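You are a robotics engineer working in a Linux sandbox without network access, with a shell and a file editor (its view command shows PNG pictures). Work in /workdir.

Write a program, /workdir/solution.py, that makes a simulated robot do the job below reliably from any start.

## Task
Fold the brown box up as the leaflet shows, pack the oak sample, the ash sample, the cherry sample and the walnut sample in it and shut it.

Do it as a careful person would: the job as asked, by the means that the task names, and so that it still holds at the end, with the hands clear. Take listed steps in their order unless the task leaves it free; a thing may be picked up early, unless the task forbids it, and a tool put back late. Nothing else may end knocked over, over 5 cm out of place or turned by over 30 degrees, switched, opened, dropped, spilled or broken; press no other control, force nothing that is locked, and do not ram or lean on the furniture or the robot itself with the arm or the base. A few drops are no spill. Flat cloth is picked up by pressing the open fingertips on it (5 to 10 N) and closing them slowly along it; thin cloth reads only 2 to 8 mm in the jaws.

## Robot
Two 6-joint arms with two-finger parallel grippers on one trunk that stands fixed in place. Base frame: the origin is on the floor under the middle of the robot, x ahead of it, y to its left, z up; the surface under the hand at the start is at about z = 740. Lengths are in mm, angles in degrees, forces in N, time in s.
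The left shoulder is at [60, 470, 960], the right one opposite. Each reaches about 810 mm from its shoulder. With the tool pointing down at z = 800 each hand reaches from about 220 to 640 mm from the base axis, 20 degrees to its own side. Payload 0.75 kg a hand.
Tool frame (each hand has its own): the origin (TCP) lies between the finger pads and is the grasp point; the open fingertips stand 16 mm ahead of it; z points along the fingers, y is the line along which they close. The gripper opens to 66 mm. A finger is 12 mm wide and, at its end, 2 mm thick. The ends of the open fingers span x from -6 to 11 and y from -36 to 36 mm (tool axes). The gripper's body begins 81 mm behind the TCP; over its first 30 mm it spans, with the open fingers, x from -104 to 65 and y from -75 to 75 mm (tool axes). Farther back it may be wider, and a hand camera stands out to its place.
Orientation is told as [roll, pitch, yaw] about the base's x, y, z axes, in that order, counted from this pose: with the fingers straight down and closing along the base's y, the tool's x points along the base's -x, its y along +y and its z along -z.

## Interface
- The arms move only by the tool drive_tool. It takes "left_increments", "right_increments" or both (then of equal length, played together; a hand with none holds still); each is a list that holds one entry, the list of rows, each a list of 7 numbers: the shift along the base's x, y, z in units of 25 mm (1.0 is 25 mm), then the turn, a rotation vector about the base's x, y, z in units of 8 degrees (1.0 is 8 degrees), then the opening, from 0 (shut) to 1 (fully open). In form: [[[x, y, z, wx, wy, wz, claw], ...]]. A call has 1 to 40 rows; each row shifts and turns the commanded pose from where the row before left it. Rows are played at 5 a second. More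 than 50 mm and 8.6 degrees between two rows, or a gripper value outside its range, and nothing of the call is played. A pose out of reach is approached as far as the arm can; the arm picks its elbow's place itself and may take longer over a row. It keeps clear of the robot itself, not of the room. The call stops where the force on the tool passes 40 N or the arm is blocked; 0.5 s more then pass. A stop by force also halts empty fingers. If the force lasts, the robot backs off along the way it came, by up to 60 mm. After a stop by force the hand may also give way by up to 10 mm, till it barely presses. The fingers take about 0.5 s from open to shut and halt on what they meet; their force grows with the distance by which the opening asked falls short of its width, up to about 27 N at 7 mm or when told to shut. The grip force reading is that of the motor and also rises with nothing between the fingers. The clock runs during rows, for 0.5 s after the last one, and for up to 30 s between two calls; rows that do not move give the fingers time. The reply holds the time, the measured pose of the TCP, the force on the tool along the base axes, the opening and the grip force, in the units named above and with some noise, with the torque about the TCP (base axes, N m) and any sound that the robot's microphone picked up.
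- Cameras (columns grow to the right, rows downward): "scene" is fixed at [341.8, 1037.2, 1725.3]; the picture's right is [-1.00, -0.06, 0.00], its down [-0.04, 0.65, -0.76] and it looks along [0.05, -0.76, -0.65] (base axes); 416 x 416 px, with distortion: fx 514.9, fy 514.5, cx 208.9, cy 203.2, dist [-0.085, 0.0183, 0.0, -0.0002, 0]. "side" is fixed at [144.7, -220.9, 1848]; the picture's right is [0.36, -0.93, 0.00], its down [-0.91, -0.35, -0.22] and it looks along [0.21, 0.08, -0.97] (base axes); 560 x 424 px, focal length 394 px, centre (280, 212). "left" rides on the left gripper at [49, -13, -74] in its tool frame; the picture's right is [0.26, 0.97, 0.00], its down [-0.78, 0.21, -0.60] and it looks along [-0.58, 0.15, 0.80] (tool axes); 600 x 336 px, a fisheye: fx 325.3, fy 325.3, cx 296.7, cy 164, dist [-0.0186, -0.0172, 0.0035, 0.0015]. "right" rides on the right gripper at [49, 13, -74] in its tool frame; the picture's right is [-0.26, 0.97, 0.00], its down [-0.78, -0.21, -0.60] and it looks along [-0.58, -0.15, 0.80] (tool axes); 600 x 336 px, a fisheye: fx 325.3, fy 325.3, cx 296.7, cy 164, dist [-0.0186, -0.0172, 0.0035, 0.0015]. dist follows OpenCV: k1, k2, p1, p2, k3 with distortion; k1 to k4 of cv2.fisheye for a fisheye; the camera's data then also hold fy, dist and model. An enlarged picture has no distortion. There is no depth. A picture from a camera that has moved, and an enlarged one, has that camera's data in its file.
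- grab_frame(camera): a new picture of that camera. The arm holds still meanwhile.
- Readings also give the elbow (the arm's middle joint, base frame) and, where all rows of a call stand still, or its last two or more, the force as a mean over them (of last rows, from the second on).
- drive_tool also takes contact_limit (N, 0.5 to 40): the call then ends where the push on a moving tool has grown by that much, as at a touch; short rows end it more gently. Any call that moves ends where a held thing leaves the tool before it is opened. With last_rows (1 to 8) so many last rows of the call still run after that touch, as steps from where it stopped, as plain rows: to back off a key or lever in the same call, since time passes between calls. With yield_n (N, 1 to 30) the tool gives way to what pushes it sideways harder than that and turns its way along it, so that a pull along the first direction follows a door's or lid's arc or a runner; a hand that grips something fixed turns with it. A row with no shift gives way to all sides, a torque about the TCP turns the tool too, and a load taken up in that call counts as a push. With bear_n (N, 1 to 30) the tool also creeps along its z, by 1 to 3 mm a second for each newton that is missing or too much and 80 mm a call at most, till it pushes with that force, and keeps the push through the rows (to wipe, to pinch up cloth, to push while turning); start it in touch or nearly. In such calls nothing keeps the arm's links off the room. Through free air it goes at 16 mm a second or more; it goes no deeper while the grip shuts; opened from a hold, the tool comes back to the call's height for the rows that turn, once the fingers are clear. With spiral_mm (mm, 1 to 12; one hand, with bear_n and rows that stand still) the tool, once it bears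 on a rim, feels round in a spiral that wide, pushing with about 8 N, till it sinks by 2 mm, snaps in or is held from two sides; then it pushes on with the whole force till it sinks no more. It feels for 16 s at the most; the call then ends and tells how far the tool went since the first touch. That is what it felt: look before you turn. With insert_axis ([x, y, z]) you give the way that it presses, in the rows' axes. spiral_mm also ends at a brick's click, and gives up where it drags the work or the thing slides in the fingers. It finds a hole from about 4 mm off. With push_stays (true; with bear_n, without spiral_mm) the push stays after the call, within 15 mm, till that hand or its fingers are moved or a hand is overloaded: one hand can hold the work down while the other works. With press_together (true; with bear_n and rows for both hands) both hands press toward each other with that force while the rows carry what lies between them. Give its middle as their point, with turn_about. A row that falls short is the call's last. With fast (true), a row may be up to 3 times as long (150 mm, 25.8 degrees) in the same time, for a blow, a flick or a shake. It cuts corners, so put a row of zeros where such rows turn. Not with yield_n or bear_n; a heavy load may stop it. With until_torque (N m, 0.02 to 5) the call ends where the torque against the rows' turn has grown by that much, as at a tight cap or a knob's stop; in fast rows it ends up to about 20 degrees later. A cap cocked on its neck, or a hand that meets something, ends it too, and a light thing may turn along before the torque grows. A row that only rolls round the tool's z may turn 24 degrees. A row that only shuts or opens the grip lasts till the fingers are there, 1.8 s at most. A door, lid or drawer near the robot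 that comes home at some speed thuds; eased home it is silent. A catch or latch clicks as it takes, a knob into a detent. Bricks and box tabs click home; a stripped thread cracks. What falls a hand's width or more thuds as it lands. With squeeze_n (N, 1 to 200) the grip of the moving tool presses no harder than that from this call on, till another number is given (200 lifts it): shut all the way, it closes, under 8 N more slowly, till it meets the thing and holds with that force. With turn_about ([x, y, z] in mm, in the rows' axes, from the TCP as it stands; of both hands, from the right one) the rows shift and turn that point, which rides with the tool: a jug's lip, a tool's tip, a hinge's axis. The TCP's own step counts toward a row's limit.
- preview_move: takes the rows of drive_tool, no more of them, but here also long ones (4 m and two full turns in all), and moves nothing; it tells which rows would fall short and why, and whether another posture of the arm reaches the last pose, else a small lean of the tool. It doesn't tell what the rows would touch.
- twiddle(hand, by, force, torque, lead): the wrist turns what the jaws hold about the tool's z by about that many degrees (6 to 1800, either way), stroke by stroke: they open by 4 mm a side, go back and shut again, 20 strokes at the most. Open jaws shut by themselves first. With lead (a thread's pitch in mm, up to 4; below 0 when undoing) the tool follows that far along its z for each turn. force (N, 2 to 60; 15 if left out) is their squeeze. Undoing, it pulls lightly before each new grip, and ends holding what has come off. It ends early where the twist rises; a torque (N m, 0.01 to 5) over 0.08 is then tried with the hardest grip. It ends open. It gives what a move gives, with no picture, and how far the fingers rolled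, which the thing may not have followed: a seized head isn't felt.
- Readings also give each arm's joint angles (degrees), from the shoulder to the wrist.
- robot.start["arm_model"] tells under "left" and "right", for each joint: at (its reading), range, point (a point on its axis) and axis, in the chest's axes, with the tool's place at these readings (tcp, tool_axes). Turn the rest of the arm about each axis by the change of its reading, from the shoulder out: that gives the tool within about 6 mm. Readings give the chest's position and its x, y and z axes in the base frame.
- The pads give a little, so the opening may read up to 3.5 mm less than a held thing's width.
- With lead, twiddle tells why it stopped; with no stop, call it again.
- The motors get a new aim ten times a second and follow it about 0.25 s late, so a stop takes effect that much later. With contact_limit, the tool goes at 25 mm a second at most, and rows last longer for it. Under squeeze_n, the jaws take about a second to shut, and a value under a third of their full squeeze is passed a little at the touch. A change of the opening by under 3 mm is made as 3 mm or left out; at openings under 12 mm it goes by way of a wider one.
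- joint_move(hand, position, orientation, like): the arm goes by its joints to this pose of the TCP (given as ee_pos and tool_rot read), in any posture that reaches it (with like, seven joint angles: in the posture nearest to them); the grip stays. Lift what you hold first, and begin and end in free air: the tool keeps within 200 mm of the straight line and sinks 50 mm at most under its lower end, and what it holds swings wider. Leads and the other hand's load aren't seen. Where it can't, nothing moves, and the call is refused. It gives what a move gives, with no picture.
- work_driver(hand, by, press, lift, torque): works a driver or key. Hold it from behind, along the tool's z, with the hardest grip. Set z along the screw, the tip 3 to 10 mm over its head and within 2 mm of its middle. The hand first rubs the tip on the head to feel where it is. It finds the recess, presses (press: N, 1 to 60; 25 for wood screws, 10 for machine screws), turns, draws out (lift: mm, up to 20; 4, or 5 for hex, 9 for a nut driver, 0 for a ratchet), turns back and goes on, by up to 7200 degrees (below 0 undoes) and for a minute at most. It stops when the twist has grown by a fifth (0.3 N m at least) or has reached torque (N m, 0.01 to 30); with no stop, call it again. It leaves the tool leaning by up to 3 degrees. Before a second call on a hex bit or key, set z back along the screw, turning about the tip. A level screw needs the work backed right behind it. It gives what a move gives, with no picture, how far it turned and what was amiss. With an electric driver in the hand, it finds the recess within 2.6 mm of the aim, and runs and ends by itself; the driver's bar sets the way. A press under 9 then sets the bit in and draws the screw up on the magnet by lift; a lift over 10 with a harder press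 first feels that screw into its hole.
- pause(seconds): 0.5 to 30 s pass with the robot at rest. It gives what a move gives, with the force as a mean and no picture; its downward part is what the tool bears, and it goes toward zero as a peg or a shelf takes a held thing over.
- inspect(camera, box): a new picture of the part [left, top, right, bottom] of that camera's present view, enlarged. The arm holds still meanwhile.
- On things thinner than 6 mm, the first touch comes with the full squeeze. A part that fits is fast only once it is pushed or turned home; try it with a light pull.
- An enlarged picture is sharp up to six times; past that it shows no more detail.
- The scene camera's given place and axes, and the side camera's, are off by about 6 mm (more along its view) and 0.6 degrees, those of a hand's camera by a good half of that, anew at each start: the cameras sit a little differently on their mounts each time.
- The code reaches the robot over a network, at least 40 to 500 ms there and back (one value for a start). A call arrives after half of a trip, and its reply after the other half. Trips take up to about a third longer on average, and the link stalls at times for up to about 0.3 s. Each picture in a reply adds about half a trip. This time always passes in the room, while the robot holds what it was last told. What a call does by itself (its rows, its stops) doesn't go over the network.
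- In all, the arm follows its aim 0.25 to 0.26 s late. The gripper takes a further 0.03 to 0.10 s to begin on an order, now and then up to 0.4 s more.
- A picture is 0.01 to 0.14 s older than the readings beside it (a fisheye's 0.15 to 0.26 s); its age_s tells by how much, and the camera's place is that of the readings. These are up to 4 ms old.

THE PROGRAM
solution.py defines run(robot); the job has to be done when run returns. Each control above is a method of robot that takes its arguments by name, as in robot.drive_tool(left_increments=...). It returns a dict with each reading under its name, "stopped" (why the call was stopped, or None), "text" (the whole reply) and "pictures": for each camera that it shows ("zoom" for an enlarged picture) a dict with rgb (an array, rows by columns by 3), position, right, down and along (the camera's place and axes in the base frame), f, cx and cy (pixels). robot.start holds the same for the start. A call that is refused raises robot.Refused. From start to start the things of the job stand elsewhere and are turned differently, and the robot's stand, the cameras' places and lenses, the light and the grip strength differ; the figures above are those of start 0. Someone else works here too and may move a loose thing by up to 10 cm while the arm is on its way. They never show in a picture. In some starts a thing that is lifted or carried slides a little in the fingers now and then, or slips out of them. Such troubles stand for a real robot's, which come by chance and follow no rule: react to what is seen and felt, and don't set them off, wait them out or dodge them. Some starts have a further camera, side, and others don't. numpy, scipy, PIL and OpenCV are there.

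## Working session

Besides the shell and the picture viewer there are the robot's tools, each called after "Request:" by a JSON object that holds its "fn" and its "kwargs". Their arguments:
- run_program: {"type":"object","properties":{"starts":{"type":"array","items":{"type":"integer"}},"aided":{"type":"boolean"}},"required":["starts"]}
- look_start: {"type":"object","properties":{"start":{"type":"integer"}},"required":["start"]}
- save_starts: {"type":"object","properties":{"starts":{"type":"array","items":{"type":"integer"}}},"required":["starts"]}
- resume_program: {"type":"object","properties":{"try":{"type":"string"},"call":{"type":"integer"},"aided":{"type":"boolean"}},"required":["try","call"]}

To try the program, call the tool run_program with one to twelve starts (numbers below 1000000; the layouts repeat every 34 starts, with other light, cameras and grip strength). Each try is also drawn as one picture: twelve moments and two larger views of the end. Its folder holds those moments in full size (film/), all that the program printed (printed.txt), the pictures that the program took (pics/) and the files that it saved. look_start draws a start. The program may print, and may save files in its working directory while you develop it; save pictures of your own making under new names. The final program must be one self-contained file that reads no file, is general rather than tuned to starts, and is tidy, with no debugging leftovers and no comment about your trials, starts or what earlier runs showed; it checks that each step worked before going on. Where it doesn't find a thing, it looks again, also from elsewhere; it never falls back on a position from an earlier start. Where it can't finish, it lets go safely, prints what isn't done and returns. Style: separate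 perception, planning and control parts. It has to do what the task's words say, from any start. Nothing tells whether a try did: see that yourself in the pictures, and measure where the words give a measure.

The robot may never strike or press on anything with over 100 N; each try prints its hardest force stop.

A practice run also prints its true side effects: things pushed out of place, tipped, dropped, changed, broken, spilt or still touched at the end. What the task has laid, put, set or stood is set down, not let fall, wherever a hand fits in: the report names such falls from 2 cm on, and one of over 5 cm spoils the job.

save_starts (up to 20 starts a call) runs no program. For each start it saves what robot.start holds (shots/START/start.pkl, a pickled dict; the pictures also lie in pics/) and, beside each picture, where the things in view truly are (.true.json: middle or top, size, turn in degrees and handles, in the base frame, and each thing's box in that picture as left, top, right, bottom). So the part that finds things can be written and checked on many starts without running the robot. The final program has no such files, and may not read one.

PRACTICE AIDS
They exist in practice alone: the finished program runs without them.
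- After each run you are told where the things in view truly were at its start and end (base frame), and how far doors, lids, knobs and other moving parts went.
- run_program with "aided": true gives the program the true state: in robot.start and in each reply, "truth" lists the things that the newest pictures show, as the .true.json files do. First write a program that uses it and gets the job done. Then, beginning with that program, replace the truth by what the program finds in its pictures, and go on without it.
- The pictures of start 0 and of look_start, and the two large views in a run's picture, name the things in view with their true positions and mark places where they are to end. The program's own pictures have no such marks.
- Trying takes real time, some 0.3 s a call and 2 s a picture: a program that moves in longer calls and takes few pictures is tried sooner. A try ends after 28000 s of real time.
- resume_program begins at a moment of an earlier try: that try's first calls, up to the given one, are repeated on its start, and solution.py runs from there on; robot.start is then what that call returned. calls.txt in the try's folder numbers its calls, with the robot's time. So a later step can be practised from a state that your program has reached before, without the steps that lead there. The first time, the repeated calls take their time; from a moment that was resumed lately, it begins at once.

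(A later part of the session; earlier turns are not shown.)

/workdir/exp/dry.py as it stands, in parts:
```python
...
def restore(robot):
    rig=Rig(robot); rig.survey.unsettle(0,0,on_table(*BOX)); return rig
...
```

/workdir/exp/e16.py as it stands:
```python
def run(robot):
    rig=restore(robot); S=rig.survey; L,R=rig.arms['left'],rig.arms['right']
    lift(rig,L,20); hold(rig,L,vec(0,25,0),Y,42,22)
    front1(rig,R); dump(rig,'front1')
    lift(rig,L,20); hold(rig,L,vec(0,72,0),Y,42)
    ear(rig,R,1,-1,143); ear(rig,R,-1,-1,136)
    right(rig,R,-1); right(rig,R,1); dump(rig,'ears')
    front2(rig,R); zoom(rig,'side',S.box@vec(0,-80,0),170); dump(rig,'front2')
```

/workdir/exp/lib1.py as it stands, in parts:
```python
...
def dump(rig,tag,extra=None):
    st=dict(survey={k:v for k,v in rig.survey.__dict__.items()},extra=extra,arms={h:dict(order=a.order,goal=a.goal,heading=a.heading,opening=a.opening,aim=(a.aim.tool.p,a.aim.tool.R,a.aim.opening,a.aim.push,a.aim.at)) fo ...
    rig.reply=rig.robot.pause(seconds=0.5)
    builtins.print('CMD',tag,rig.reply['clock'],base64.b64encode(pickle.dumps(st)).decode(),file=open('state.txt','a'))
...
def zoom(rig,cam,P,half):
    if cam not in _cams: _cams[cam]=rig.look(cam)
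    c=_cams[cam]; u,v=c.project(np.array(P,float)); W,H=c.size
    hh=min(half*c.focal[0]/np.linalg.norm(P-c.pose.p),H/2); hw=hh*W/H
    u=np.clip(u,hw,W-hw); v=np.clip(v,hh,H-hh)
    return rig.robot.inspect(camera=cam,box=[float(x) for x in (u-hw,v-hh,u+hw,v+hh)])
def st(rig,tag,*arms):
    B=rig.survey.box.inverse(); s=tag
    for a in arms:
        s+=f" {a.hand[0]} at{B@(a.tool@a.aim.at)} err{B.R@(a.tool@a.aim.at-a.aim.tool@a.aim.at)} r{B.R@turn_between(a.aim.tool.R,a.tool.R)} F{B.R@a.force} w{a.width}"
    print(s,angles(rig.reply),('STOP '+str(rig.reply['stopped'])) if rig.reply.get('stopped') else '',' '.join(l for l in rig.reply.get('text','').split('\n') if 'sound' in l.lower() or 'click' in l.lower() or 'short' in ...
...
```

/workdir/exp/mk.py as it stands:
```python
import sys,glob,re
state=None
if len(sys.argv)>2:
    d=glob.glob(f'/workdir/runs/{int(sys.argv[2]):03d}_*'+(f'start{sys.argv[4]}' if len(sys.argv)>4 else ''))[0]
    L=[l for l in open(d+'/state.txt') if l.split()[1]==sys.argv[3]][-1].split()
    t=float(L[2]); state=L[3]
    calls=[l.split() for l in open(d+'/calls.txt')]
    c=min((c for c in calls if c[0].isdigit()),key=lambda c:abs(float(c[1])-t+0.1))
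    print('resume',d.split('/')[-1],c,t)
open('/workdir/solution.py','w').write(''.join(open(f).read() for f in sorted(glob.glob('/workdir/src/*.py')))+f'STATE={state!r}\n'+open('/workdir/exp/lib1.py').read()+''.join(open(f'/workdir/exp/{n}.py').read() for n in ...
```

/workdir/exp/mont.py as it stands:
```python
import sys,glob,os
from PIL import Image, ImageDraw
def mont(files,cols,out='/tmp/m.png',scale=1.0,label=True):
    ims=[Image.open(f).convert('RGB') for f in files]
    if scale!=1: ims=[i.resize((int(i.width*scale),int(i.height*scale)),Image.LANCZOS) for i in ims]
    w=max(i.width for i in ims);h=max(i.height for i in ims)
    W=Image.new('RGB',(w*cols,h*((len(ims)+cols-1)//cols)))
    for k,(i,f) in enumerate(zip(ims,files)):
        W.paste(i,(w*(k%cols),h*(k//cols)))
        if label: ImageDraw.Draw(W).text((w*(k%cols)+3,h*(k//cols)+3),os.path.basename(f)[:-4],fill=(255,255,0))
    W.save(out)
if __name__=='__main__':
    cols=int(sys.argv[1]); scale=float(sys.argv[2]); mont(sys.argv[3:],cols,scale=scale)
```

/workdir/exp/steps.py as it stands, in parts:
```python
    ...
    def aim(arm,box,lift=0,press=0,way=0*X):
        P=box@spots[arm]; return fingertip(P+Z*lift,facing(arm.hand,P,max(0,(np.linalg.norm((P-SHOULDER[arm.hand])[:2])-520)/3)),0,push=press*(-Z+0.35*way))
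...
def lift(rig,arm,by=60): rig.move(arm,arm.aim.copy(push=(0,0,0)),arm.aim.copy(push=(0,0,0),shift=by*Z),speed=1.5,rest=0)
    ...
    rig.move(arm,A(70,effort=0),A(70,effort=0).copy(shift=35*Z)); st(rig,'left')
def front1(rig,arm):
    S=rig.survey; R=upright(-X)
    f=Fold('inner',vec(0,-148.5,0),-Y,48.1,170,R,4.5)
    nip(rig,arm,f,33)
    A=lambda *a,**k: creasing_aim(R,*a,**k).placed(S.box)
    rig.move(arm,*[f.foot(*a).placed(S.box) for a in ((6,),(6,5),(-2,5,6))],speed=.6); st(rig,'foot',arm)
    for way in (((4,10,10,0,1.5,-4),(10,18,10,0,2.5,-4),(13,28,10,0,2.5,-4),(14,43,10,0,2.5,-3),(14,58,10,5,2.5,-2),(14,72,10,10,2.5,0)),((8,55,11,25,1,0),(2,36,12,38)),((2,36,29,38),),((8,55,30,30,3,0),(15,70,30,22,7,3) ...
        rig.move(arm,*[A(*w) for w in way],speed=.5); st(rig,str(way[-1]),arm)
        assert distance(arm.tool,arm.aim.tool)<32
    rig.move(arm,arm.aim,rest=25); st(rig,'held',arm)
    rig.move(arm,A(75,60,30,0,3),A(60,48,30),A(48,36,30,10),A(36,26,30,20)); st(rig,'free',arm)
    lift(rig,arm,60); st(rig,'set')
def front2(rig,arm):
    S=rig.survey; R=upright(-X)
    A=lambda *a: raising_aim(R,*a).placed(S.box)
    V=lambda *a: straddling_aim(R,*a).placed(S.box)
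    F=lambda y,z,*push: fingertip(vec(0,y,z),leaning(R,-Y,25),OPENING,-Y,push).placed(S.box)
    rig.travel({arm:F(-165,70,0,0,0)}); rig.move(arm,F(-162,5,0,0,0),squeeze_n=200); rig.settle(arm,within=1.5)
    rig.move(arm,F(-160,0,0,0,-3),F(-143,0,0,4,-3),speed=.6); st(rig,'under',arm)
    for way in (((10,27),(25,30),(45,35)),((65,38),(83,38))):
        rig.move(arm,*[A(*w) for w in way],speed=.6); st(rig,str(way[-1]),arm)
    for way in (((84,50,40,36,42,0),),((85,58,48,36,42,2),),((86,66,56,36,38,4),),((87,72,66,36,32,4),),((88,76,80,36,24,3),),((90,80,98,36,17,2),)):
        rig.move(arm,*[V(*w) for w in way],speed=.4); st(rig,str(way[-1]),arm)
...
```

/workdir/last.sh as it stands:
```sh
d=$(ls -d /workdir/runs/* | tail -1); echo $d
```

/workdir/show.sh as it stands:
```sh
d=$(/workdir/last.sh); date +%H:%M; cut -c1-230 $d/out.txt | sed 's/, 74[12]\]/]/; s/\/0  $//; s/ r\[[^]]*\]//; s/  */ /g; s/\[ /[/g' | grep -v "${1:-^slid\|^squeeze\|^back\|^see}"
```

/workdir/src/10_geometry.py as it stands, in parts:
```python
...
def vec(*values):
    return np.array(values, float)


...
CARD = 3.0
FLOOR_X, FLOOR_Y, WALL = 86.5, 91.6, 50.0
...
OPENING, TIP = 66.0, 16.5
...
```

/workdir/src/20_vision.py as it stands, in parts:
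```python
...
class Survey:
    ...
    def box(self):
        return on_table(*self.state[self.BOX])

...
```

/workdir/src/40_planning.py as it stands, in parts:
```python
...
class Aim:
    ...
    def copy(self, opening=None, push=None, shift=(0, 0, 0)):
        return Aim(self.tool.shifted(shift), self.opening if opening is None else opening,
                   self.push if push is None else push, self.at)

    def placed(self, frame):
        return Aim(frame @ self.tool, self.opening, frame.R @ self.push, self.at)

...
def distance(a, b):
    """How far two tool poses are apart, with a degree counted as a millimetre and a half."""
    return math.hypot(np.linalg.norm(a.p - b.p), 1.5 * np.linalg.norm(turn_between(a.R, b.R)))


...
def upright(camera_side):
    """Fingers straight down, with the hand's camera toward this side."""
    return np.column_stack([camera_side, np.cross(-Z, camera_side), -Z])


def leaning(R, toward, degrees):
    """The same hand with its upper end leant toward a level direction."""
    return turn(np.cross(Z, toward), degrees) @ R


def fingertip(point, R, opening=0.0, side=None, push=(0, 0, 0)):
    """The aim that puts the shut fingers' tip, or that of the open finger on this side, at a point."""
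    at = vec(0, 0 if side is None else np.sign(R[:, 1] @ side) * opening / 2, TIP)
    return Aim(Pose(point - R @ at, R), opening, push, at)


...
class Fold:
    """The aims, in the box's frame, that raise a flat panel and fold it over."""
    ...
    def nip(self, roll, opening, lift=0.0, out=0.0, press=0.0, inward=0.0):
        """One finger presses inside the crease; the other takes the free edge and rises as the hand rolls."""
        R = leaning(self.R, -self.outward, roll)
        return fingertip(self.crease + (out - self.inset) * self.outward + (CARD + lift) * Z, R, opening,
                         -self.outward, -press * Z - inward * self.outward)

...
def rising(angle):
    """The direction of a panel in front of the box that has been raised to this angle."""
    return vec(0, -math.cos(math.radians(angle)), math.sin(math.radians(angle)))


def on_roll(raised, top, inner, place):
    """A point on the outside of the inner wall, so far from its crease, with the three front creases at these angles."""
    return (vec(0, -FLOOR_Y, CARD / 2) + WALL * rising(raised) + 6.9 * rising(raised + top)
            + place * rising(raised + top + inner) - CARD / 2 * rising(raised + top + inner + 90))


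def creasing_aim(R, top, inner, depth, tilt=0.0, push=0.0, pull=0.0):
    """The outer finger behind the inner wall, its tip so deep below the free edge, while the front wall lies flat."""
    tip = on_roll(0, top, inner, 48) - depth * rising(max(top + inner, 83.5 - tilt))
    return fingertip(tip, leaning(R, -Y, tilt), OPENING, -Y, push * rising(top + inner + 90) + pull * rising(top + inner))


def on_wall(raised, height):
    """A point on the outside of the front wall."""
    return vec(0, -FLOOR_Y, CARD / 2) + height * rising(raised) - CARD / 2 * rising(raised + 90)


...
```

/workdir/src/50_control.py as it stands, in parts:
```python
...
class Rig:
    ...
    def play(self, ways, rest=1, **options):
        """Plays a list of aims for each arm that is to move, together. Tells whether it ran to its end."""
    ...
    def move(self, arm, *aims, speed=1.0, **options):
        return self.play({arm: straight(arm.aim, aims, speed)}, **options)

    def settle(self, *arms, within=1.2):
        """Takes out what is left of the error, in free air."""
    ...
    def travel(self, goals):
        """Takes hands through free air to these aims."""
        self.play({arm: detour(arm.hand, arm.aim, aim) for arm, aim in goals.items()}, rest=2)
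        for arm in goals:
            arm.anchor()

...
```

Request:
{"fn": "resume_program", "kwargs": {"try": "027_start0", "call": 56, "aided": true}}

```text
start 0: the program ran to its end; ended at 294 s after 61 calls; force stops 1, the hardest at 51 N; side effects: sample box is still touched; picture: runs/037_start0/film.png
truly, at the start (base frame, mm): brown box middle [342.0, -49.0, 741.0], turned 9.0 degrees; oak sample middle [439.0, 334.0, 750.0], turned 92.0 degrees; brown box inside top [342.0, -47.0, 743.0], turned 9.0 degrees; ash sample middle [270.0, -350.0, 750.0], turned 50.0 degrees; cherry sample middle [660.0, 392.0, 750.0], turned 11.0 degrees; walnut sample middle [548.0, -415.0, 750.0], turned -151.0 degrees; brown box right lid wing middle [407.0, 195.0, 741.0], turned to 0.0 degrees (shut 90.0, open 0.0); brown box right back ear middle [435.0, 83.0, 741.0], turned to 0.0 degrees (shut 90.0, open 0.0); brown box lid middle [308.0, 177.0, 741.0], turned to 0.0 degrees (shut 90.0, open 0.0); brown box back wall middle [325.0, 66.0, 741.0], turned to -0.0 degrees (shut 90.0, open 0.0); brown box inner wall middle [369.0, -220.0, 741.0], turned to 0.0 degrees (shut 90.0, open 0.0); brown box wall top middle [365.0, -192.0, 741.0], turned to -0.0 degrees (shut 90.0, open 0.0); brown box front wall middle [360.0, -164.0, 741.0], turned to -0.0 degrees (shut 90.0, open 0.0); brown box right front ear middle [471.0, -148.0, 741.0], turned to -0.0 degrees (shut 90.0, open 0.0); brown box lid flap middle [291.0, 282.0, 741.0], turned to 0.0 degrees (shut 90.0, open 0.0); brown box right side middle [453.0, -32.0, 741.0], turned to 0.0 degrees (shut 90.0, open 0.0)
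truly, at the end (base frame, mm): brown box middle [389.0, -63.0, 742.0], turned -2.0 degrees; oak sample middle [455.0, 339.0, 750.0], turned 114.0 degrees; brown box inside top [389.0, -61.0, 743.0], turned -2.0 degrees; ash sample middle [270.0, -350.0, 750.0], turned 50.0 degrees; cherry sample middle [660.0, 392.0, 750.0], turned 11.0 degrees; walnut sample middle [548.0, -415.0, 750.0], turned -151.0 degrees; brown box back wall middle [394.0, 54.0, 742.0], turned to 0.3 degrees (shut 90.0, open 0.0); brown box right back ear middle [485.0, 49.0, 766.0], turned to -0.8 degrees (shut 90.0, open 0.0); brown box left back ear middle [298.0, 57.0, 765.0], turned to -0.7 degrees (shut 90.0, open 0.0); brown box right front ear middle [476.0, -184.0, 766.0], turned to -1.0 degrees (shut 90.0, open 0.0); brown box front wall middle [384.0, -180.0, 742.0], turned to -0.5 degrees (shut 90.0, open 0.0); brown box inner wall middle [382.0, -219.0, 765.0], turned to 72.1 degrees (shut 90.0, open 0.0); brown box right side middle [480.0, -67.0, 766.0], turned to 79.5 degrees (shut 90.0, open 0.0); brown box left side middle [294.0, -59.0, 765.0], turned to 70.6 degrees (shut 90.0, open 0.0); brown box wall top middle [383.0, -208.0, 741.0], turned to 0.4 degrees (shut 90.0, open 0.0); brown box left front ear middle [289.0, -177.0, 765.0], turned to -1.3 degrees (shut 90.0, open 0.0)
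truly, parts that move: brown box right lid wing turns from 90 (shut) to 0 (open) degrees: 0 at the start, 0 to 0 on the way, 0 at the end; brown box right back ear turns from 90 (shut) to 0 (open) degrees: 0 at the start, -1 to 0 on the way, -0.8 at the end; brown box lid turns from 90 (shut) to 0 (open) degrees: 0 at the start, -0.8 to 0 on the way, -0.7 at the end; brown box back wall turns from 90 (shut) to 0 (open) degrees: -0 at the start, -0 to 0.6 on the way, 0.3 at the end; brown box inner wall turns from 90 (shut) to 0 (open) degrees: 0 at the start, 0 to 154.8 on the way, 72.1 at the end; brown box wall top turns from 90 (shut) to 0 (open) degrees: -0 at the start, -1.3 to 15.7 on the way, 0.4 at the end; brown box front wall turns from 90 (shut) to 0 (open) degrees: -0 at the start, -0.6 to 2.2 on the way, -0.5 at the end; brown box right front ear turns from 90 (shut) to 0 (open) degrees: -0 at the start, -3.6 to 1.2 on the way, -1 at the end
```

```bash
cd /workdir; ./show.sh '^slid\|^squeeze\|^back\|^see\|^ear\|^right\|^hold'; python3 exp/mont.py 2 1.0 $(./last.sh)/pics/*zoom.png
```

```text
12:44
rolled Q8.1 r at[-3.3 -143. 0.1] err[-3.3 1. -2.9] F[-4. -10.3 24.8] w50.2 iw=29 wt=11 ls=80 rs=79 box[399, -57] 4
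foot r at[-1. -196.4 1.3] err[-1. -1.8 1.3] F[-6.1 -14.6 13.4] w65.2 iw=9 ls=80 rs=79 box[399, -57] 4
(14, 72, 10, 10, 2.5, 0) r at[0.8 -151.5 40.9] err[0.8 0.9 -0.1] F[5.7 0.5 -3.2] w66.0 iw=72 fw=2 wt=13 ls=80 rs=79 box[399, -57] 4
(2, 36, 12, 38) r at[0.7 -179.9 20.6] err[0.7 -1.1 -1. ] F[-0.3 0.6 1.9] w66.0 iw=35 wt=1 fw=1 ls=80 rs=79 box[399, -58] 4
(2, 36, 29, 38) r at[0.2 -168. 9.1] err[0.2 -1. -0.3] F[-3.4 -1.6 2.7] w66.0 iw=36 wt=1 fw=1 ls=80 rs=79 box[399, -58] 4
(15, 70, 30, 22, 7, 3) r at[-1. -146.5 22.4] err[-1. 4.8 1.3] F[-2.6 -10. -2.9] w66.0 iw=81 fw=2 wt=16 ls=80 rs=79 box[399, -58] 4
(42, 72, 30, 10, 8, 4) r at[-10.6 -115.3 28.9] err[-10.6 25.5 5.7] F[-3. -4.3 3.1] w66.0 iw=132 fw=2 wt=11 ls=80 rs=79 box[399, -58] 4
(70, 72, 30, 0, 7, 4) r at[-11.4 -109.8 21.7] err[-11.4 20.9 1.4] F[-4.1 -6.8 2.6] w66.0 fw=2 iw=143 wt=11 ls=80 rs=79 box[399, -58] 4
(92, 76, 30, 0, 6, 2) r at[-11. -108.6 12.5] err[-11. 15.5 -1.1] F[-4.7 -2.7 5.3] w65.8 iw=155 wt=11 ls=80 rs=79 box[399, -58] 4
held r at[-10.8 -108.6 12.4] err[-10.8 15.5 -1.2] F[-4.4 -2.3 4.4] w66.0 iw=155 wt=11 ls=80 rs=79 box[400, -58] 4
free r at[2.4 -158.6 21.1] err[2.4 -0.9 0.8] F[4.2 2.3 -2.6] w66.0 iw=91 wt=3 ls=80 rs=79 box[400, -58] 4
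set iw=91 ls=80 rs=79 wt=3 box[400, -58] 4
left ls=71 rs=80 lfe=-1 iw=73 box[388, -62] -2
left rs=80 ls=71 iw=73 box[388, -62] -2
STOPPED stopped in row 2 (right hand): the force on the tool passed its limit at 51 N (the readings are from after the stop); the commanded pose is now the measured one []
under r at[-4.1 -133.6 5.4] err[-4.1 9.4 5.4] F[-4.4 -2.2 1. ] w65.8 iw=58 lfe=-1 rs=80 ls=71 box[389, -63] -2
(45, 35) r at[2.9 -119.2 42.7] err[2.9 5.1 11.6] F[4.5 2.3 -3.5] w66.0 iw=72 rs=80 ls=71 lfe=-1 box[389, -63] -2
(83, 38) r at[-1.2 -91.3 55. ] err[-1.2 7.1 10. ] F[-1.6 -1.6 -0.9] w66.0 iw=72 rs=80 ls=71 lfe=-1 box[389, -63] -2
(84, 50, 40, 36, 42, 0) r at[3.9 -58.9 69.3] err[3.9 -2.5 7.9] F[-4.2 -2.2 1.2] w46.0 iw=72 rs=80 ls=71 lfe=-1 box[389, -63] -2
(85, 58, 48, 36, 42, 2) r at[2.8 -59.3 54.5] err[2.8 -4.5 4.4] F[-3.4 -2.2 0.2] w43.0 iw=72 rs=80 ls=71 lfe=-1 box[389, -63] -2
(86, 66, 56, 36, 38, 4) r at[1. -61.5 41.3] err[1. -5. 2.2] F[-3.6 -4. 1.7] w40.0 iw=72 rs=80 ls=71 lfe=-1 box[389, -63] -2
(87, 72, 66, 36, 32, 4) r at[0.9 -66.1 31.7] err[0.9 -4.9 2.2] F[-4.2 -3.5 1.4] w34.0 iw=72 rs=80 ls=71 lfe=-1 box[389, -63] -2
(88, 76, 80, 36, 24, 3) r at[2.3 -74.2 25.7] err[2.3 -4.6 4. ] F[-4.8 -3. 0.4] w24.3 iw=72 rs=80 ls=71 lfe=-1 box[389, -63] -2
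(90, 80, 98, 36, 17, 2) r at[3.4 -86.4 19.9] err[3.4 -4.3 3.2] F[1.3 2.4 1.3] w10.8 iw=72 rs=80 ls=71 lfe=-1 box[389, -63] -2
pinch r at[2.2 -87.2 19.8] err[2.2 -5.2 3. ] F[-1.4 -1.4 0.3] w0.0 iw=72 rs=80 ls=71 lfe=-1 box[389, -63] -2
open r at[2.6 -87.8 19.8] err[2.6 -5.8 3. ] F[1.7 1.2 1.3] w34.9 iw=72 rs=80 ls=71 lfe=-1 box[389, -63] -2
```

```bash
cd /workdir
python3 - <<'E'
s=open('src/40_planning.py').read()
i=s.index('def on_wall('); 
s=s[:i]+'''def rolling_aim(R, raised, top, inner, opening, push=(0, 0), depth=15.0, gap=0.0):
    """The finger on the box's side leads the inner wall's edge: first with its back, then with its tip.

    With no opening given, the other finger lies against the front wall.
    """
    direction = raised + top + inner
    tip = (on_roll(raised, top, inner, 48 + gap) - depth * rising(max(direction, 108))
           - Y * np.interp(direction, (170, 190), (2, 0)))
    if opening is None:
        opening = tip[1] - on_wall(raised, WALL)[1] - 1.5
    return fingertip(tip, leaning(R, -Y, np.interp(direction, (120, 160), (8, 0))), opening, Y, (0, *push))


def on_wall(raised, height):
    """A point on the outside of the front wall."""
    return vec(0, -FLOOR_Y, CARD / 2) + height * rising(raised) - CARD / 2 * rising(raised + 90)
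'''
open('src/40_planning.py','w').write(s)
s=open('exp/steps.py').read()
s=s[:s.index('def front1(')]+'''def front1(rig,arm):
    S=rig.survey; R=upright(-X)
    f=Fold('inner',vec(0,-148.5,0),-Y,48.1,170,R,12)
    nip(rig,arm,f,30)
    A=lambda *a,**k: creasing_aim(R,*a,**k).placed(S.box)
    P=lambda y,z: fingertip(vec(0,y,z),leaning(R,-Y,35),OPENING,-Y).placed(S.box)
    rig.move(arm,P(-204,6),P(-204,0).copy(push=-3*Z),P(-191,0).copy(push=-3*Z+3*Y),speed=.6); st(rig,'under',arm)
    for way in (((10,8,9,35,2,0),(18,14,9,35,3,0),(30,18,9,35,3,.5)),((45,18,9,30,3,1),(58,18,9,25,3,1))):
        rig.move(arm,*[A(*w) for w in way],speed=.5); st(rig,str(way[-1]),arm)
    rig.move(arm,A(40,10,9,30),A(18,2,4,35),speed=1); rig.move(arm,P(-208,14),P(-208,50)); st(rig,'set')
def front2(rig,arm):
    S=rig.survey; R=upright(-X)
    A=lambda *a,**k: rolling_aim(R,*a,**k).placed(S.box)
    a=A(0,25,4,20,gap=10)
    rig.travel({arm:a.copy(shift=45*Z)}); rig.move(arm,a,squeeze_n=200); rig.settle(arm,within=1.5); st(rig,'behind',arm)
    for way in (((2,27,6,20,(2,-.5)),(8,38,12,20,(3,-1)),(18,45,16,30,(2.5,-1)),(30,50,18,40,(2,-1))),((45,56,20,50,(1.5,-2)),(60,58,20,58,(1,-2.5))),((74,60,20,58,(.5,-3)),),((80,68,20,58,(0,-4)),),((81,80,20,58,(-1.5,-6)),),((82,75,35,58,(-2.5,-8)),),((84,70,55,58,(-3,-8)),),((86,72,68,58,(-3,-6)),),((86,72,68,None,(0,-5)),),((88,80,78,None,(0,-4)),),((90,88,90,None,(0,-3)),)):
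        rig.move(arm,*[A(*w) for w in way],speed=.5); st(rig,str(way[-1][:3]),arm)
        assert distance(arm.tool,arm.aim.tool)<32
    rig.play({arm:[arm.aim.copy(opening=0)]},rest=3); st(rig,'pinch',arm)
    rig.play({arm:[arm.aim.copy(opening=35)]},rest=2); st(rig,'open',arm)
    lift(rig,arm,60)
'''
open('exp/steps.py','w').write(s)
E
sed -i 's/vec(0,25,0),Y,42,22/vec(0,30,0),Y,42,20/' exp/e16.py; python3 exp/mk.py steps+e16 27 sides
```

```text
resume 027_start0 ['56', '128.2', 's', 'pause'] 128.2
```

Request:
{"fn": "resume_program", "kwargs": {"try": "027_start0", "call": 56, "aided": true}}

```text
start 0: the program ran to its end; ended at 273 s after 56 calls; force stops 0; side effects: sample box is still touched; picture: runs/038_start0/film.png
truly, at the start (base frame, mm): brown box middle [342.0, -49.0, 741.0], turned 9.0 degrees; oak sample middle [439.0, 334.0, 750.0], turned 92.0 degrees; brown box inside top [342.0, -47.0, 743.0], turned 9.0 degrees; ash sample middle [270.0, -350.0, 750.0], turned 50.0 degrees; cherry sample middle [660.0, 392.0, 750.0], turned 11.0 degrees; walnut sample middle [548.0, -415.0, 750.0], turned -151.0 degrees; brown box right lid wing middle [407.0, 195.0, 741.0], turned to 0.0 degrees (shut 90.0, open 0.0); brown box right back ear middle [435.0, 83.0, 741.0], turned to 0.0 degrees (shut 90.0, open 0.0); brown box lid middle [308.0, 177.0, 741.0], turned to 0.0 degrees (shut 90.0, open 0.0); brown box back wall middle [325.0, 66.0, 741.0], turned to -0.0 degrees (shut 90.0, open 0.0); brown box inner wall middle [369.0, -220.0, 741.0], turned to 0.0 degrees (shut 90.0, open 0.0); brown box wall top middle [365.0, -192.0, 741.0], turned to -0.0 degrees (shut 90.0, open 0.0); brown box front wall middle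 [360.0, -164.0, 741.0], turned to -0.0 degrees (shut 90.0, open 0.0); brown box right front ear middle [471.0, -148.0, 741.0], turned to -0.0 degrees (shut 90.0, open 0.0); brown box lid flap middle [291.0, 282.0, 741.0], turned to 0.0 degrees (shut 90.0, open 0.0); brown box right side middle [453.0, -32.0, 741.0], turned to 0.0 degrees (shut 90.0, open 0.0)
truly, at the end (base frame, mm): brown box middle [393.0, -66.0, 741.0], turned 0.0 degrees; oak sample middle [455.0, 339.0, 750.0], turned 114.0 degrees; brown box inside top [393.0, -64.0, 743.0], turned 0.0 degrees; ash sample middle [270.0, -350.0, 750.0], turned 50.0 degrees; cherry sample middle [660.0, 392.0, 750.0], turned 11.0 degrees; walnut sample middle [548.0, -415.0, 750.0], turned -151.0 degrees; brown box back wall middle [394.0, 51.0, 742.0], turned to 0.6 degrees (shut 90.0, open 0.0); brown box right back ear middle [486.0, 50.0, 766.0], turned to -1.2 degrees (shut 90.0, open 0.0); brown box left back ear middle [297.0, 51.0, 764.0], turned to -0.7 degrees (shut 90.0, open 0.0); brown box front wall middle [392.0, -182.0, 742.0], turned to 0.9 degrees (shut 90.0, open 0.0); brown box right front ear middle [483.0, -184.0, 766.0], turned to -0.2 degrees (shut 90.0, open 0.0); brown box wall top middle [392.0, -210.0, 744.0], turned to 32.1 degrees (shut 90.0, open 0.0); brown box inner wall middle [392.0, -232.0, 762.0], turned to 6.2 degrees (shut 90.0, open 0.0); brown box right side middle [484.0, -66.0, 766.0], turned to 79.6 degrees (shut 90.0, open 0.0); brown box left side middle [296.0, -65.0, 765.0], turned to 66.5 degrees (shut 90.0, open 0.0); brown box left front ear middle [295.0, -182.0, 764.0], turned to -1.1 degrees (shut 90.0, open 0.0)
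truly, parts that move: brown box right lid wing turns from 90 (shut) to 0 (open) degrees: 0 at the start, 0 to 0.1 on the way, 0.1 at the end; brown box right back ear turns from 90 (shut) to 0 (open) degrees: 0 at the start, -1.4 to 0 on the way, -1.2 at the end; brown box lid turns from 90 (shut) to 0 (open) degrees: 0 at the start, -0.7 to 0 on the way, -0.7 at the end; brown box back wall turns from 90 (shut) to 0 (open) degrees: -0 at the start, -0 to 2.1 on the way, 0.6 at the end; brown box inner wall turns from 90 (shut) to 0 (open) degrees: 0 at the start, 0 to 21 on the way, 6.2 at the end; brown box wall top turns from 90 (shut) to 0 (open) degrees: -0 at the start, -0 to 56.4 on the way, 32.1 at the end; brown box front wall turns from 90 (shut) to 0 (open) degrees: -0 at the start, -0.2 to 2.2 on the way, 0.9 at the end; brown box right front ear turns from 90 (shut) to 0 (open) degrees: -0 at the start, -1.4 to 1.7 on the way, -0.2 at the end
```

```bash
cd /workdir; ./show.sh '^slid\|^squeeze\|^back\|^see\|^ear4\|^ear r\|^right\|^hold'; python3 exp/mont.py 2 1.0 $(./last.sh)/pics/*zoom.png
```

```text
12:51
rolled Q7.4 r at[-3.4 -137.1 -0. ] err[-3.4 -0.6 -3. ] F[-2.9 -8.5 25.3] w55.4 iw=21 wt=18 ls=80 rs=79 box[400, -58] 4
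under r at[0.5 -193.5 -0.2] err[0.5 -2.5 -0.2] F[-2.1 -4.5 2.1] w65.5 iw=5 wt=3 ls=80 rs=79 box[400, -58] 4
(30, 18, 9, 35, 3, 0.5) r at[-1.9 -172.7 31.9] err[-1.9 2.2 -0.9] F[1.3 -1.4 -5.9] w65.8 iw=20 wt=28 fw=2 ls=80 rs=79 box[400, -58] 4
(58, 18, 9, 25, 3, 1) r at[-2.7 -154.5 44. ] err[-2.7 1.6 -0.8] F[-0.5 -4. -4.9] w65.8 iw=20 wt=56 fw=2 ls=80 rs=79 box[400, -58] 4
set iw=8 wt=26 ls=80 rs=79 box[400, -58] 4
ear free rbe=-1 wt=22 iw=8 ls=80 rs=80 box[392, -65] -1
ear free rbe=-1 wt=22 iw=8 lfe=-1 rs=80 ls=66 box[392, -65] -1
left ls=66 rbe=-1 rs=80 lfe=-1 wt=22 box[393, -65] -1
left rs=80 rbe=-1 ls=66 box[393, -65] -1
behind r at[0.6 -206.5 17.2] err[0.6 -0.6 0.2] F[0.7 0.9 0.8] w19.9 iw=8 wt=22 rbe=-1 rs=80 ls=66 box[393, -66] -1
(30, 50, 18) r at[-1.8 -130.7 68.5] err[-1.8 6.8 1.7] F[2.3 2.4 -2.6] w38.9 iw=6 wt=32 rbe=-1 rs=80 ls=66 lfe=-1 box[393, -66] 0
(60, 58, 20) r at[-4.4 -90.5 70.7] err[-4.4 1.4 -3.4] F[-3.8 -3.6 0.9] w56.9 iw=6 wt=32 rbe=-1 rs=80 lfe=-1 ls=66 box[393, -66] 0
(74, 60, 20) r at[-3.5 -73.8 67.4] err[-3.5 -0.3 -2.9] F[-3.6 -4.7 0.8] w56.9 wt=32 iw=6 rbe=-1 rs=80 ls=66 lfe=-1 box[393, -66] 0
(80, 68, 20) r at[-3.4 -66.9 57.6] err[-3.4 -2.4 -5.1] F[-4.6 -4.6 0.6] w56.9 wt=32 iw=6 rbe=-1 rs=80 lfe=-1 ls=66 box[393, -66] 0
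(81, 80, 20) r at[-3.6 -67. 45.8] err[-3.6 -6.2 -8.3] F[-3.3 -2.3 0.5] w56.9 wt=32 iw=6 rbe=-1 lfe=-1 rs=80 ls=66 box[393, -66] 0
(82, 75, 35) r at[-2.7 -70.3 36.4] err[-2.7 -10.6 -11.9] F[-3.3 -2.2 1.2] w56.9 wt=32 iw=6 rbe=-1 lfe=-1 rs=80 ls=66 box[393, -66] 0
(84, 70, 55) r at[-3.3 -77.1 24.8] err[-3.3 -16.1 -14.8] F[-1.7 -1.2 1.2] w56.9 wt=32 iw=6 rbe=-1 lfe=-1 rs=80 ls=66 box[393, -66] 0
(86, 72, 68) r at[1.4 -80. 21.9] err[1.4 -15.3 -9.4] F[0.3 0.6 2.4] w56.9 wt=32 iw=6 rbe=-1 lfe=-1 rs=80 ls=66 box[393, -66] 0
(86, 72, 68) r at[-3.9 -68.2 24.9] err[-3.9 -3.5 -6.3] F[-4.7 -3.5 1.6] w30.8 wt=32 iw=6 rbe=-1 rs=80 lfe=-1 ls=66 box[393, -66] 0
(88, 80, 78) r at[-3. -74.1 18.4] err[-3. -2.3 -4.9] F[-0.2 1.6 1.5] w21.0 wt=32 iw=6 rbe=-1 rs=80 lfe=-1 ls=66 box[393, -66] 0
(90, 88, 90) r at[-1.7 -84. 15.6] err[-1.7 -1.9 -3.2] F[0.8 1.9 1.6] w10.0 wt=32 iw=6 rbe=-1 rs=80 lfe=-1 ls=66 box[393, -66] 0
pinch r at[-1.7 -84.5 15.3] err[-1.7 -2.4 -3.5] F[-0.2 -0.2 1.7] w0.0 wt=32 iw=6 rbe=-1 rs=80 lfe=-1 ls=66 box[393, -66] 0
open r at[-2.2 -85.1 14.8] err[-2.2 -3.1 -4. ] F[-0.6 -1.2 1.7] w34.9 wt=32 iw=6 rbe=-1 rs=80 lfe=-1 ls=66 box[393, -66] 0
```

```bash
cd /workdir; ./show.sh xxxx | sed -n '11,18p'; ls $(./last.sh)/film; grep -n "" $(./last.sh)/calls.txt | sed -n '70,84p'
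```

```text
set iw=8 wt=26 ls=80 rs=79 box[400, -58] 4
hold l at[-0.1 71.3 3.4] err[-0.1 -0.7 0.4] F[-4.9 8.3 28.8] w49.2 iw=8 wt=26 ls=80 rs=79 box[401, -60] 4
ear40 r at[75.7 -142.2 19.7] err[14.8 -17.1 -0.7] F[10.2 -3.1 -5.5] w46.6 rfe=2 bw=2 wt=26 iw=8 rs=84 ls=80 box[395, -65, 745] 1/2 
ear r at[69.7 -53.2 28.9] err[9.2 -1.7 9.1] F[-4. -7.1 7.9] w45.1 rs=119 rbe=-1 rfe=-1 ls=80 wt=23 iw=8 box[392, -65] -1
ear free rbe=-1 wt=22 iw=8 ls=80 rs=80 box[392, -65] -1
ear40 r at[-57.8 -124.5 22.1] err[3.1 0.6 1.7] F[-3.6 -2.6 1.9] w45.3 wt=22 iw=8 lfe=-1 rbe=-1 rs=80 ls=66 box[392, -65] -1
ear r at[-60.7 -47.1 23.6] err[-4.4 8.4 2.6] F[-1.1 -1.4 1.6] w45.3 ls=66 rbe=-1 lfe=-1 rs=80 wt=22 iw=8 box[392, -65] -1
ear free rbe=-1 wt=22 iw=8 lfe=-1 rs=80 ls=66 box[392, -65] -1
00_127s.png
01_135s.png
02_143s.png
03_164s.png
04_174s.png
05_185s.png
06_198s.png
07_208s.png
08_220s.png
09_247s.png
10_260s.png
11_273s.png
70:70 164.4 s drive_tool
71:71 166.8 s drive_tool
72:72 168.9 s drive_tool
73:73 170.9 s drive_tool
74:74 173.0 s drive_tool
75:75 174.1 s pause
76:76 175.8 s drive_tool
77:77 178.8 s drive_tool
78:78 180.9 s drive_tool
79:79 185.4 s drive_tool
80:80 189.2 s drive_tool
81:81 197.5 s drive_tool
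82:82 201.3 s drive_tool
83:83 204.4 s drive_tool
84:84 208.3 s drive_tool
```

```bash
cd /workdir
python3 - <<'E'
s=open('src/40_planning.py').read()
i=s.index('def creasing_aim('); j=s.index('def rolling_aim(')
s=s[:i]+'''def scooping_aim(R, raised, top, inner, push=0.0, gap=0.0):
    """The outer finger under the inner wall's edge."""
    direction = raised + top + inner
    tip = on_roll(raised, top, inner, 48 + gap) - 9 * rising(max(direction, 48.5))
    return fingertip(tip, leaning(R, -Y, 35), OPENING, -Y, push * rising(direction + 90))


'''+s[j:]
s=s.replace("np.interp(direction, (120, 160), (8, 0))","np.interp(direction, (50, 100), (12, 0))").replace("max(direction, 108)","max(direction, np.interp(direction, (50, 100), (104, 116)))").replace("depth=15.0","depth=16.0")
open('src/40_planning.py','w').write(s)
s=open('exp/steps.py').read()
s=s[:s.index('def front1(')]+'''def front1(rig,arm):
    S=rig.survey; R=upright(-X)
    f=Fold('inner',vec(0,-148.5,0),-Y,48.1,170,R,12)
    nip(rig,arm,f,30)
    A=lambda *a,**k: scooping_aim(R,*a,**k).placed(S.box)
    P=lambda y,z: fingertip(vec(0,y,z),leaning(R,-Y,35),OPENING,-Y).placed(S.box)
    rig.move(arm,P(-204,6),P(-204,0).copy(push=-3*Z),P(-191,0).copy(push=-3*Z+3*Y),speed=.6); st(rig,'under',arm)
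    rig.move(arm,A(5,9,8,1),A(20,12,10,1.5),A(36,13,10,1.5),speed=.6); st(rig,'scooped',arm)
    rig.move(arm,A(22,8,6),A(12,4,4),A(10,4,4,gap=22)); st(rig,'set')
def front2(rig,arm):
    S=rig.survey; R=upright(-X)
    A=lambda *a,**k: rolling_aim(R,*a,**k).placed(S.box)
    a=A(14,5,5,20,gap=12)
    rig.move(arm,arm.aim.copy(shift=45*Z),a.copy(shift=45*Z),a,squeeze_n=200); rig.settle(arm,within=1.5); st(rig,'behind',arm)
    for way in (((14,5,5,20,(1,0)),(25,10,9,20,(2.5,0)),(33,18,15,20,(3,-1.5)),(36,30,20,30,(2.5,-1.5))),((39,44,21,40,(2,-1.5)),(43,56,21,50,(1.5,-2))),((60,58,20,58,(1,-2.5)),(74,60,20,58,(.5,-3)),),((80,68,20,58,(0,-4)),),((81,80,20,58,(-1.5,-6)),),((82,75,35,58,(-2.5,-8)),),((84,70,55,58,(-3,-8)),),((86,72,68,58,(-3,-6)),),((86,72,68,None,(0,-5)),),((88,80,78,None,(0,-4)),),((90,88,90,None,(0,-3)),)):
        rig.move(arm,*[A(*w) for w in way],speed=.5); st(rig,str(way[-1][:3]),arm)
        assert distance(arm.tool,arm.aim.tool)<32
    rig.play({arm:[arm.aim.copy(opening=0)]},rest=3); st(rig,'pinch',arm)
    rig.play({arm:[arm.aim.copy(opening=35)]},rest=2); st(rig,'open',arm)
    lift(rig,arm,60)
'''
open('exp/steps.py','w').write(s)
E
cat > exp/e17.py <<'E'
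def run(robot):
    rig=restore(robot); S=rig.survey; L,R=rig.arms['left'],rig.arms['right']
    front1(rig,R); dump(rig,'front1')
    front2(rig,R); zoom(rig,'side',S.box@vec(0,-80,0),170); dump(rig,'front2')
E
python3 exp/mk.py steps+e17 33 ears
```

```text
resume 033_start0 ['72', '193.0', 's', 'pause'] 193.0
```

Request:
{"fn": "resume_program", "kwargs": {"try": "033_start0", "call": 72, "aided": true}}

```text
start 0: the program ran to its end; ended at 260 s after 32 calls; force stops 0; side effects: sample box is still touched; picture: runs/039_start0/film.png
truly, at the start (base frame, mm): brown box middle [342.0, -49.0, 741.0], turned 9.0 degrees; oak sample middle [439.0, 334.0, 750.0], turned 92.0 degrees; brown box inside top [342.0, -47.0, 743.0], turned 9.0 degrees; ash sample middle [270.0, -350.0, 750.0], turned 50.0 degrees; cherry sample middle [660.0, 392.0, 750.0], turned 11.0 degrees; walnut sample middle [548.0, -415.0, 750.0], turned -151.0 degrees; brown box right lid wing middle [407.0, 195.0, 741.0], turned to 0.0 degrees (shut 90.0, open 0.0); brown box right back ear middle [435.0, 83.0, 741.0], turned to 0.0 degrees (shut 90.0, open 0.0); brown box lid middle [308.0, 177.0, 741.0], turned to 0.0 degrees (shut 90.0, open 0.0); brown box back wall middle [325.0, 66.0, 741.0], turned to -0.0 degrees (shut 90.0, open 0.0); brown box inner wall middle [369.0, -220.0, 741.0], turned to 0.0 degrees (shut 90.0, open 0.0); brown box wall top middle [365.0, -192.0, 741.0], turned to -0.0 degrees (shut 90.0, open 0.0); brown box front wall middle [360.0, -164.0, 741.0], turned to -0.0 degrees (shut 90.0, open 0.0); brown box right front ear middle [471.0, -148.0, 741.0], turned to -0.0 degrees (shut 90.0, open 0.0); brown box lid flap middle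 [291.0, 282.0, 741.0], turned to 0.0 degrees (shut 90.0, open 0.0); brown box right side middle [453.0, -32.0, 741.0], turned to 0.0 degrees (shut 90.0, open 0.0)
truly, at the end (base frame, mm): brown box middle [398.0, -58.0, 741.0], turned 3.0 degrees; oak sample middle [455.0, 339.0, 750.0], turned 114.0 degrees; brown box inside top [398.0, -56.0, 743.0], turned 3.0 degrees; ash sample middle [270.0, -350.0, 750.0], turned 50.0 degrees; cherry sample middle [660.0, 392.0, 750.0], turned 11.0 degrees; walnut sample middle [548.0, -415.0, 750.0], turned -151.0 degrees; brown box back wall middle [391.0, 59.0, 742.0], turned to 0.4 degrees (shut 90.0, open 0.0); brown box inner wall middle [404.0, -159.0, 800.0], turned to 53.1 degrees (shut 90.0, open 0.0); brown box wall top middle [405.0, -180.0, 784.0], turned to 43.9 degrees (shut 90.0, open 0.0); brown box front wall middle [404.0, -165.0, 761.0], turned to 50.6 degrees (shut 90.0, open 0.0); brown box right front ear middle [466.0, -147.0, 771.0], turned to 80.4 degrees (shut 90.0, open 0.0); brown box left front ear middle [341.0, -151.0, 771.0], turned to 85.9 degrees (shut 90.0, open 0.0); brown box left back ear middle [300.0, 53.0, 766.0], turned to -0.7 degrees (shut 90.0, open 0.0); brown box right back ear middle [483.0, 64.0, 766.0], turned to -0.9 degrees (shut 90.0, open 0.0); brown box left side middle [307.0, -63.0, 766.0], turned to 80.0 degrees (shut 90.0, open 0.0); brown box right side middle [489.0, -53.0, 766.0], turned to 79.7 degrees (shut 90.0, open 0.0)
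truly, parts that move: brown box right lid wing turns from 90 (shut) to 0 (open) degrees: 0 at the start, 0 to 0 on the way, 0 at the end; brown box right back ear turns from 90 (shut) to 0 (open) degrees: 0 at the start, -0.9 to 0 on the way, -0.9 at the end; brown box lid turns from 90 (shut) to 0 (open) degrees: 0 at the start, -0.4 to 0 on the way, -0.4 at the end; brown box back wall turns from 90 (shut) to 0 (open) degrees: -0 at the start, -0 to 0.4 on the way, 0.4 at the end; brown box inner wall turns from 90 (shut) to 0 (open) degrees: 0 at the start, 0 to 102.6 on the way, 53.1 at the end; brown box wall top turns from 90 (shut) to 0 (open) degrees: -0 at the start, -0 to 87.5 on the way, 43.9 at the end; brown box front wall turns from 90 (shut) to 0 (open) degrees: -0 at the start, -0.2 to 90.5 on the way, 50.6 at the end; brown box right front ear turns from 90 (shut) to 0 (open) degrees: -0 at the start, -0 to 108 on the way, 80.4 at the end
```

```bash
cd /workdir; ./show.sh '^slid\|^squeeze\|^back\|^see\|^ear4\|^ear r\|^right\|^hold'; python3 exp/mont.py 2 1.0 $(./last.sh)/pics/*zoom.png
```

```text
12:55
rolled Q7.7 r at[-4.1 -135.7 -0. ] err[-4.1 0.8 -3. ] F[-2. -9.3 25.1] w56.2 iw=17 wt=21 lfe=88 rfe=80 ls=80 rs=80 box[398, -58] 3
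under r at[-1. -192.7 0.4] err[-1. -1.7 0.4] F[-3.1 -6.4 7.2] w65.8 iw=2 wt=5 rfe=80 lfe=88 ls=80 rs=80 box[398, -58] 3
scooped r at[-2.2 -157.5 68.6] err[-2.2 0.5 -0.1] F[0.2 -1.6 -5.1] w66.0 iw=11 wt=15 fw=35 lfe=88 rfe=80 ls=80 rs=80 box[398, -58] 3
set iw=5 wt=8 fw=14 rfe=80 ls=80 rs=80 lfe=88 box[398, -58] 3
behind r at[-0.3 -208.3 23.4] err[-0.3 -0.4 0.1] F[0.6 -0.5 2.3] w19.6 iw=5 wt=8 fw=14 ls=80 rs=80 rfe=80 lfe=88 box[398, -58] 3
(36, 30, 20) r at[-2.2 -147. 70.7] err[-2.2 0.9 0.5] F[-3.6 -6.1 4.5] w30.4 iw=18 wt=30 fw=37 rfe=80 lfe=88 ls=80 rs=80 box[398, -58] 3
(43, 56, 21) r at[-2.5 -115.6 69.4] err[-2.5 -1.2 -1.5] F[-5.2 -5.2 3. ] w49.9 iw=20 wt=60 fw=40 lfe=88 rfe=80 ls=80 rs=80 box[398, -58] 3
(74, 60, 20) r at[-2.6 -77. 68.1] err[-2.6 -2.6 -1.8] F[-4.4 -5.9 3.6] w58.2 iw=18 wt=66 fw=69 lfe=88 rfe=84 ls=80 rs=78 box[398, -58] 3
(80, 68, 20) r at[-2.7 -65.6 63.6] err[-2.7 -0.2 1.1] F[-4.6 -3.8 6.9] w58.3 wt=67 iw=18 fw=78 lfe=94 rfe=98 ls=80 rs=79 box[398, -58] 3
(81, 80, 20) r at[-2.6 -58.7 57. ] err[-2.6 3.1 2.9] F[-4.2 0.1 11.8] w58.9 wt=67 iw=22 fw=85 lfe=104 rfe=108 ls=83 rs=82 box[398, -58] 3
(82, 75, 35) r at[-2.7 -61.3 44.7] err[-2.7 -0.7 -3.9] F[-1.8 1.9 6.8] w58.8 wt=88 iw=24 fw=81 lfe=98 rfe=98 ls=92 rs=92 box[398, -58] 3
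(84, 70, 55) r at[-2.6 -61.9 41.4] err[-2.6 -0. 1.3] F[-1.8 3.3 17.3] w58.6 wt=82 iw=35 fw=82 lfe=96 rfe=96 ls=92 rs=92 box[398, -58] 3
(86, 72, 68) r at[-2.6 -63.5 37.3] err[-2.6 1.9 5.3] F[-2.2 4.2 16.6] w58.6 wt=69 iw=58 fw=83 lfe=95 rfe=95 ls=92 rs=92 box[398, -58] 3
(86, 72, 68) r at[-3.8 -65.5 28. ] err[-3.8 -0.1 -4. ] F[-2.4 -2.3 4.5] w29.1 wt=72 iw=71 fw=88 lfe=90 rfe=90 ls=88 rs=88 box[398, -58] 3
(88, 80, 78) r at[-2.6 -73. 23.7] err[-2.6 -0.8 -0.6] F[0.3 1.6 5.4] w21.4 wt=79 iw=79 fw=88 lfe=90 rfe=90 ls=88 rs=88 box[398, -58] 3
(90, 88, 90) r at[-2.1 -81.5 22.7] err[-2.1 0.6 2.9] F[-0.8 1.4 12.4] w14.2 wt=76 iw=92 fw=89 lfe=90 rfe=90 ls=88 rs=88 box[398, -58] 3
pinch r at[-2.1 -81.9 22.7] err[-2.1 0.2 2.9] F[-3.5 -1.9 10.3] w11.8 wt=70 iw=103 fw=90 lfe=91 rfe=91 ls=88 rs=88 box[398, -58] 3
open r at[-1.8 -82.4 19.6] err[-1.8 -0.4 -0.3] F[1.4 1.4 3.9] w35.5 iw=88 fw=88 wt=67 lfe=89 rfe=89 ls=88 rs=88 box[398, -58] 3
```

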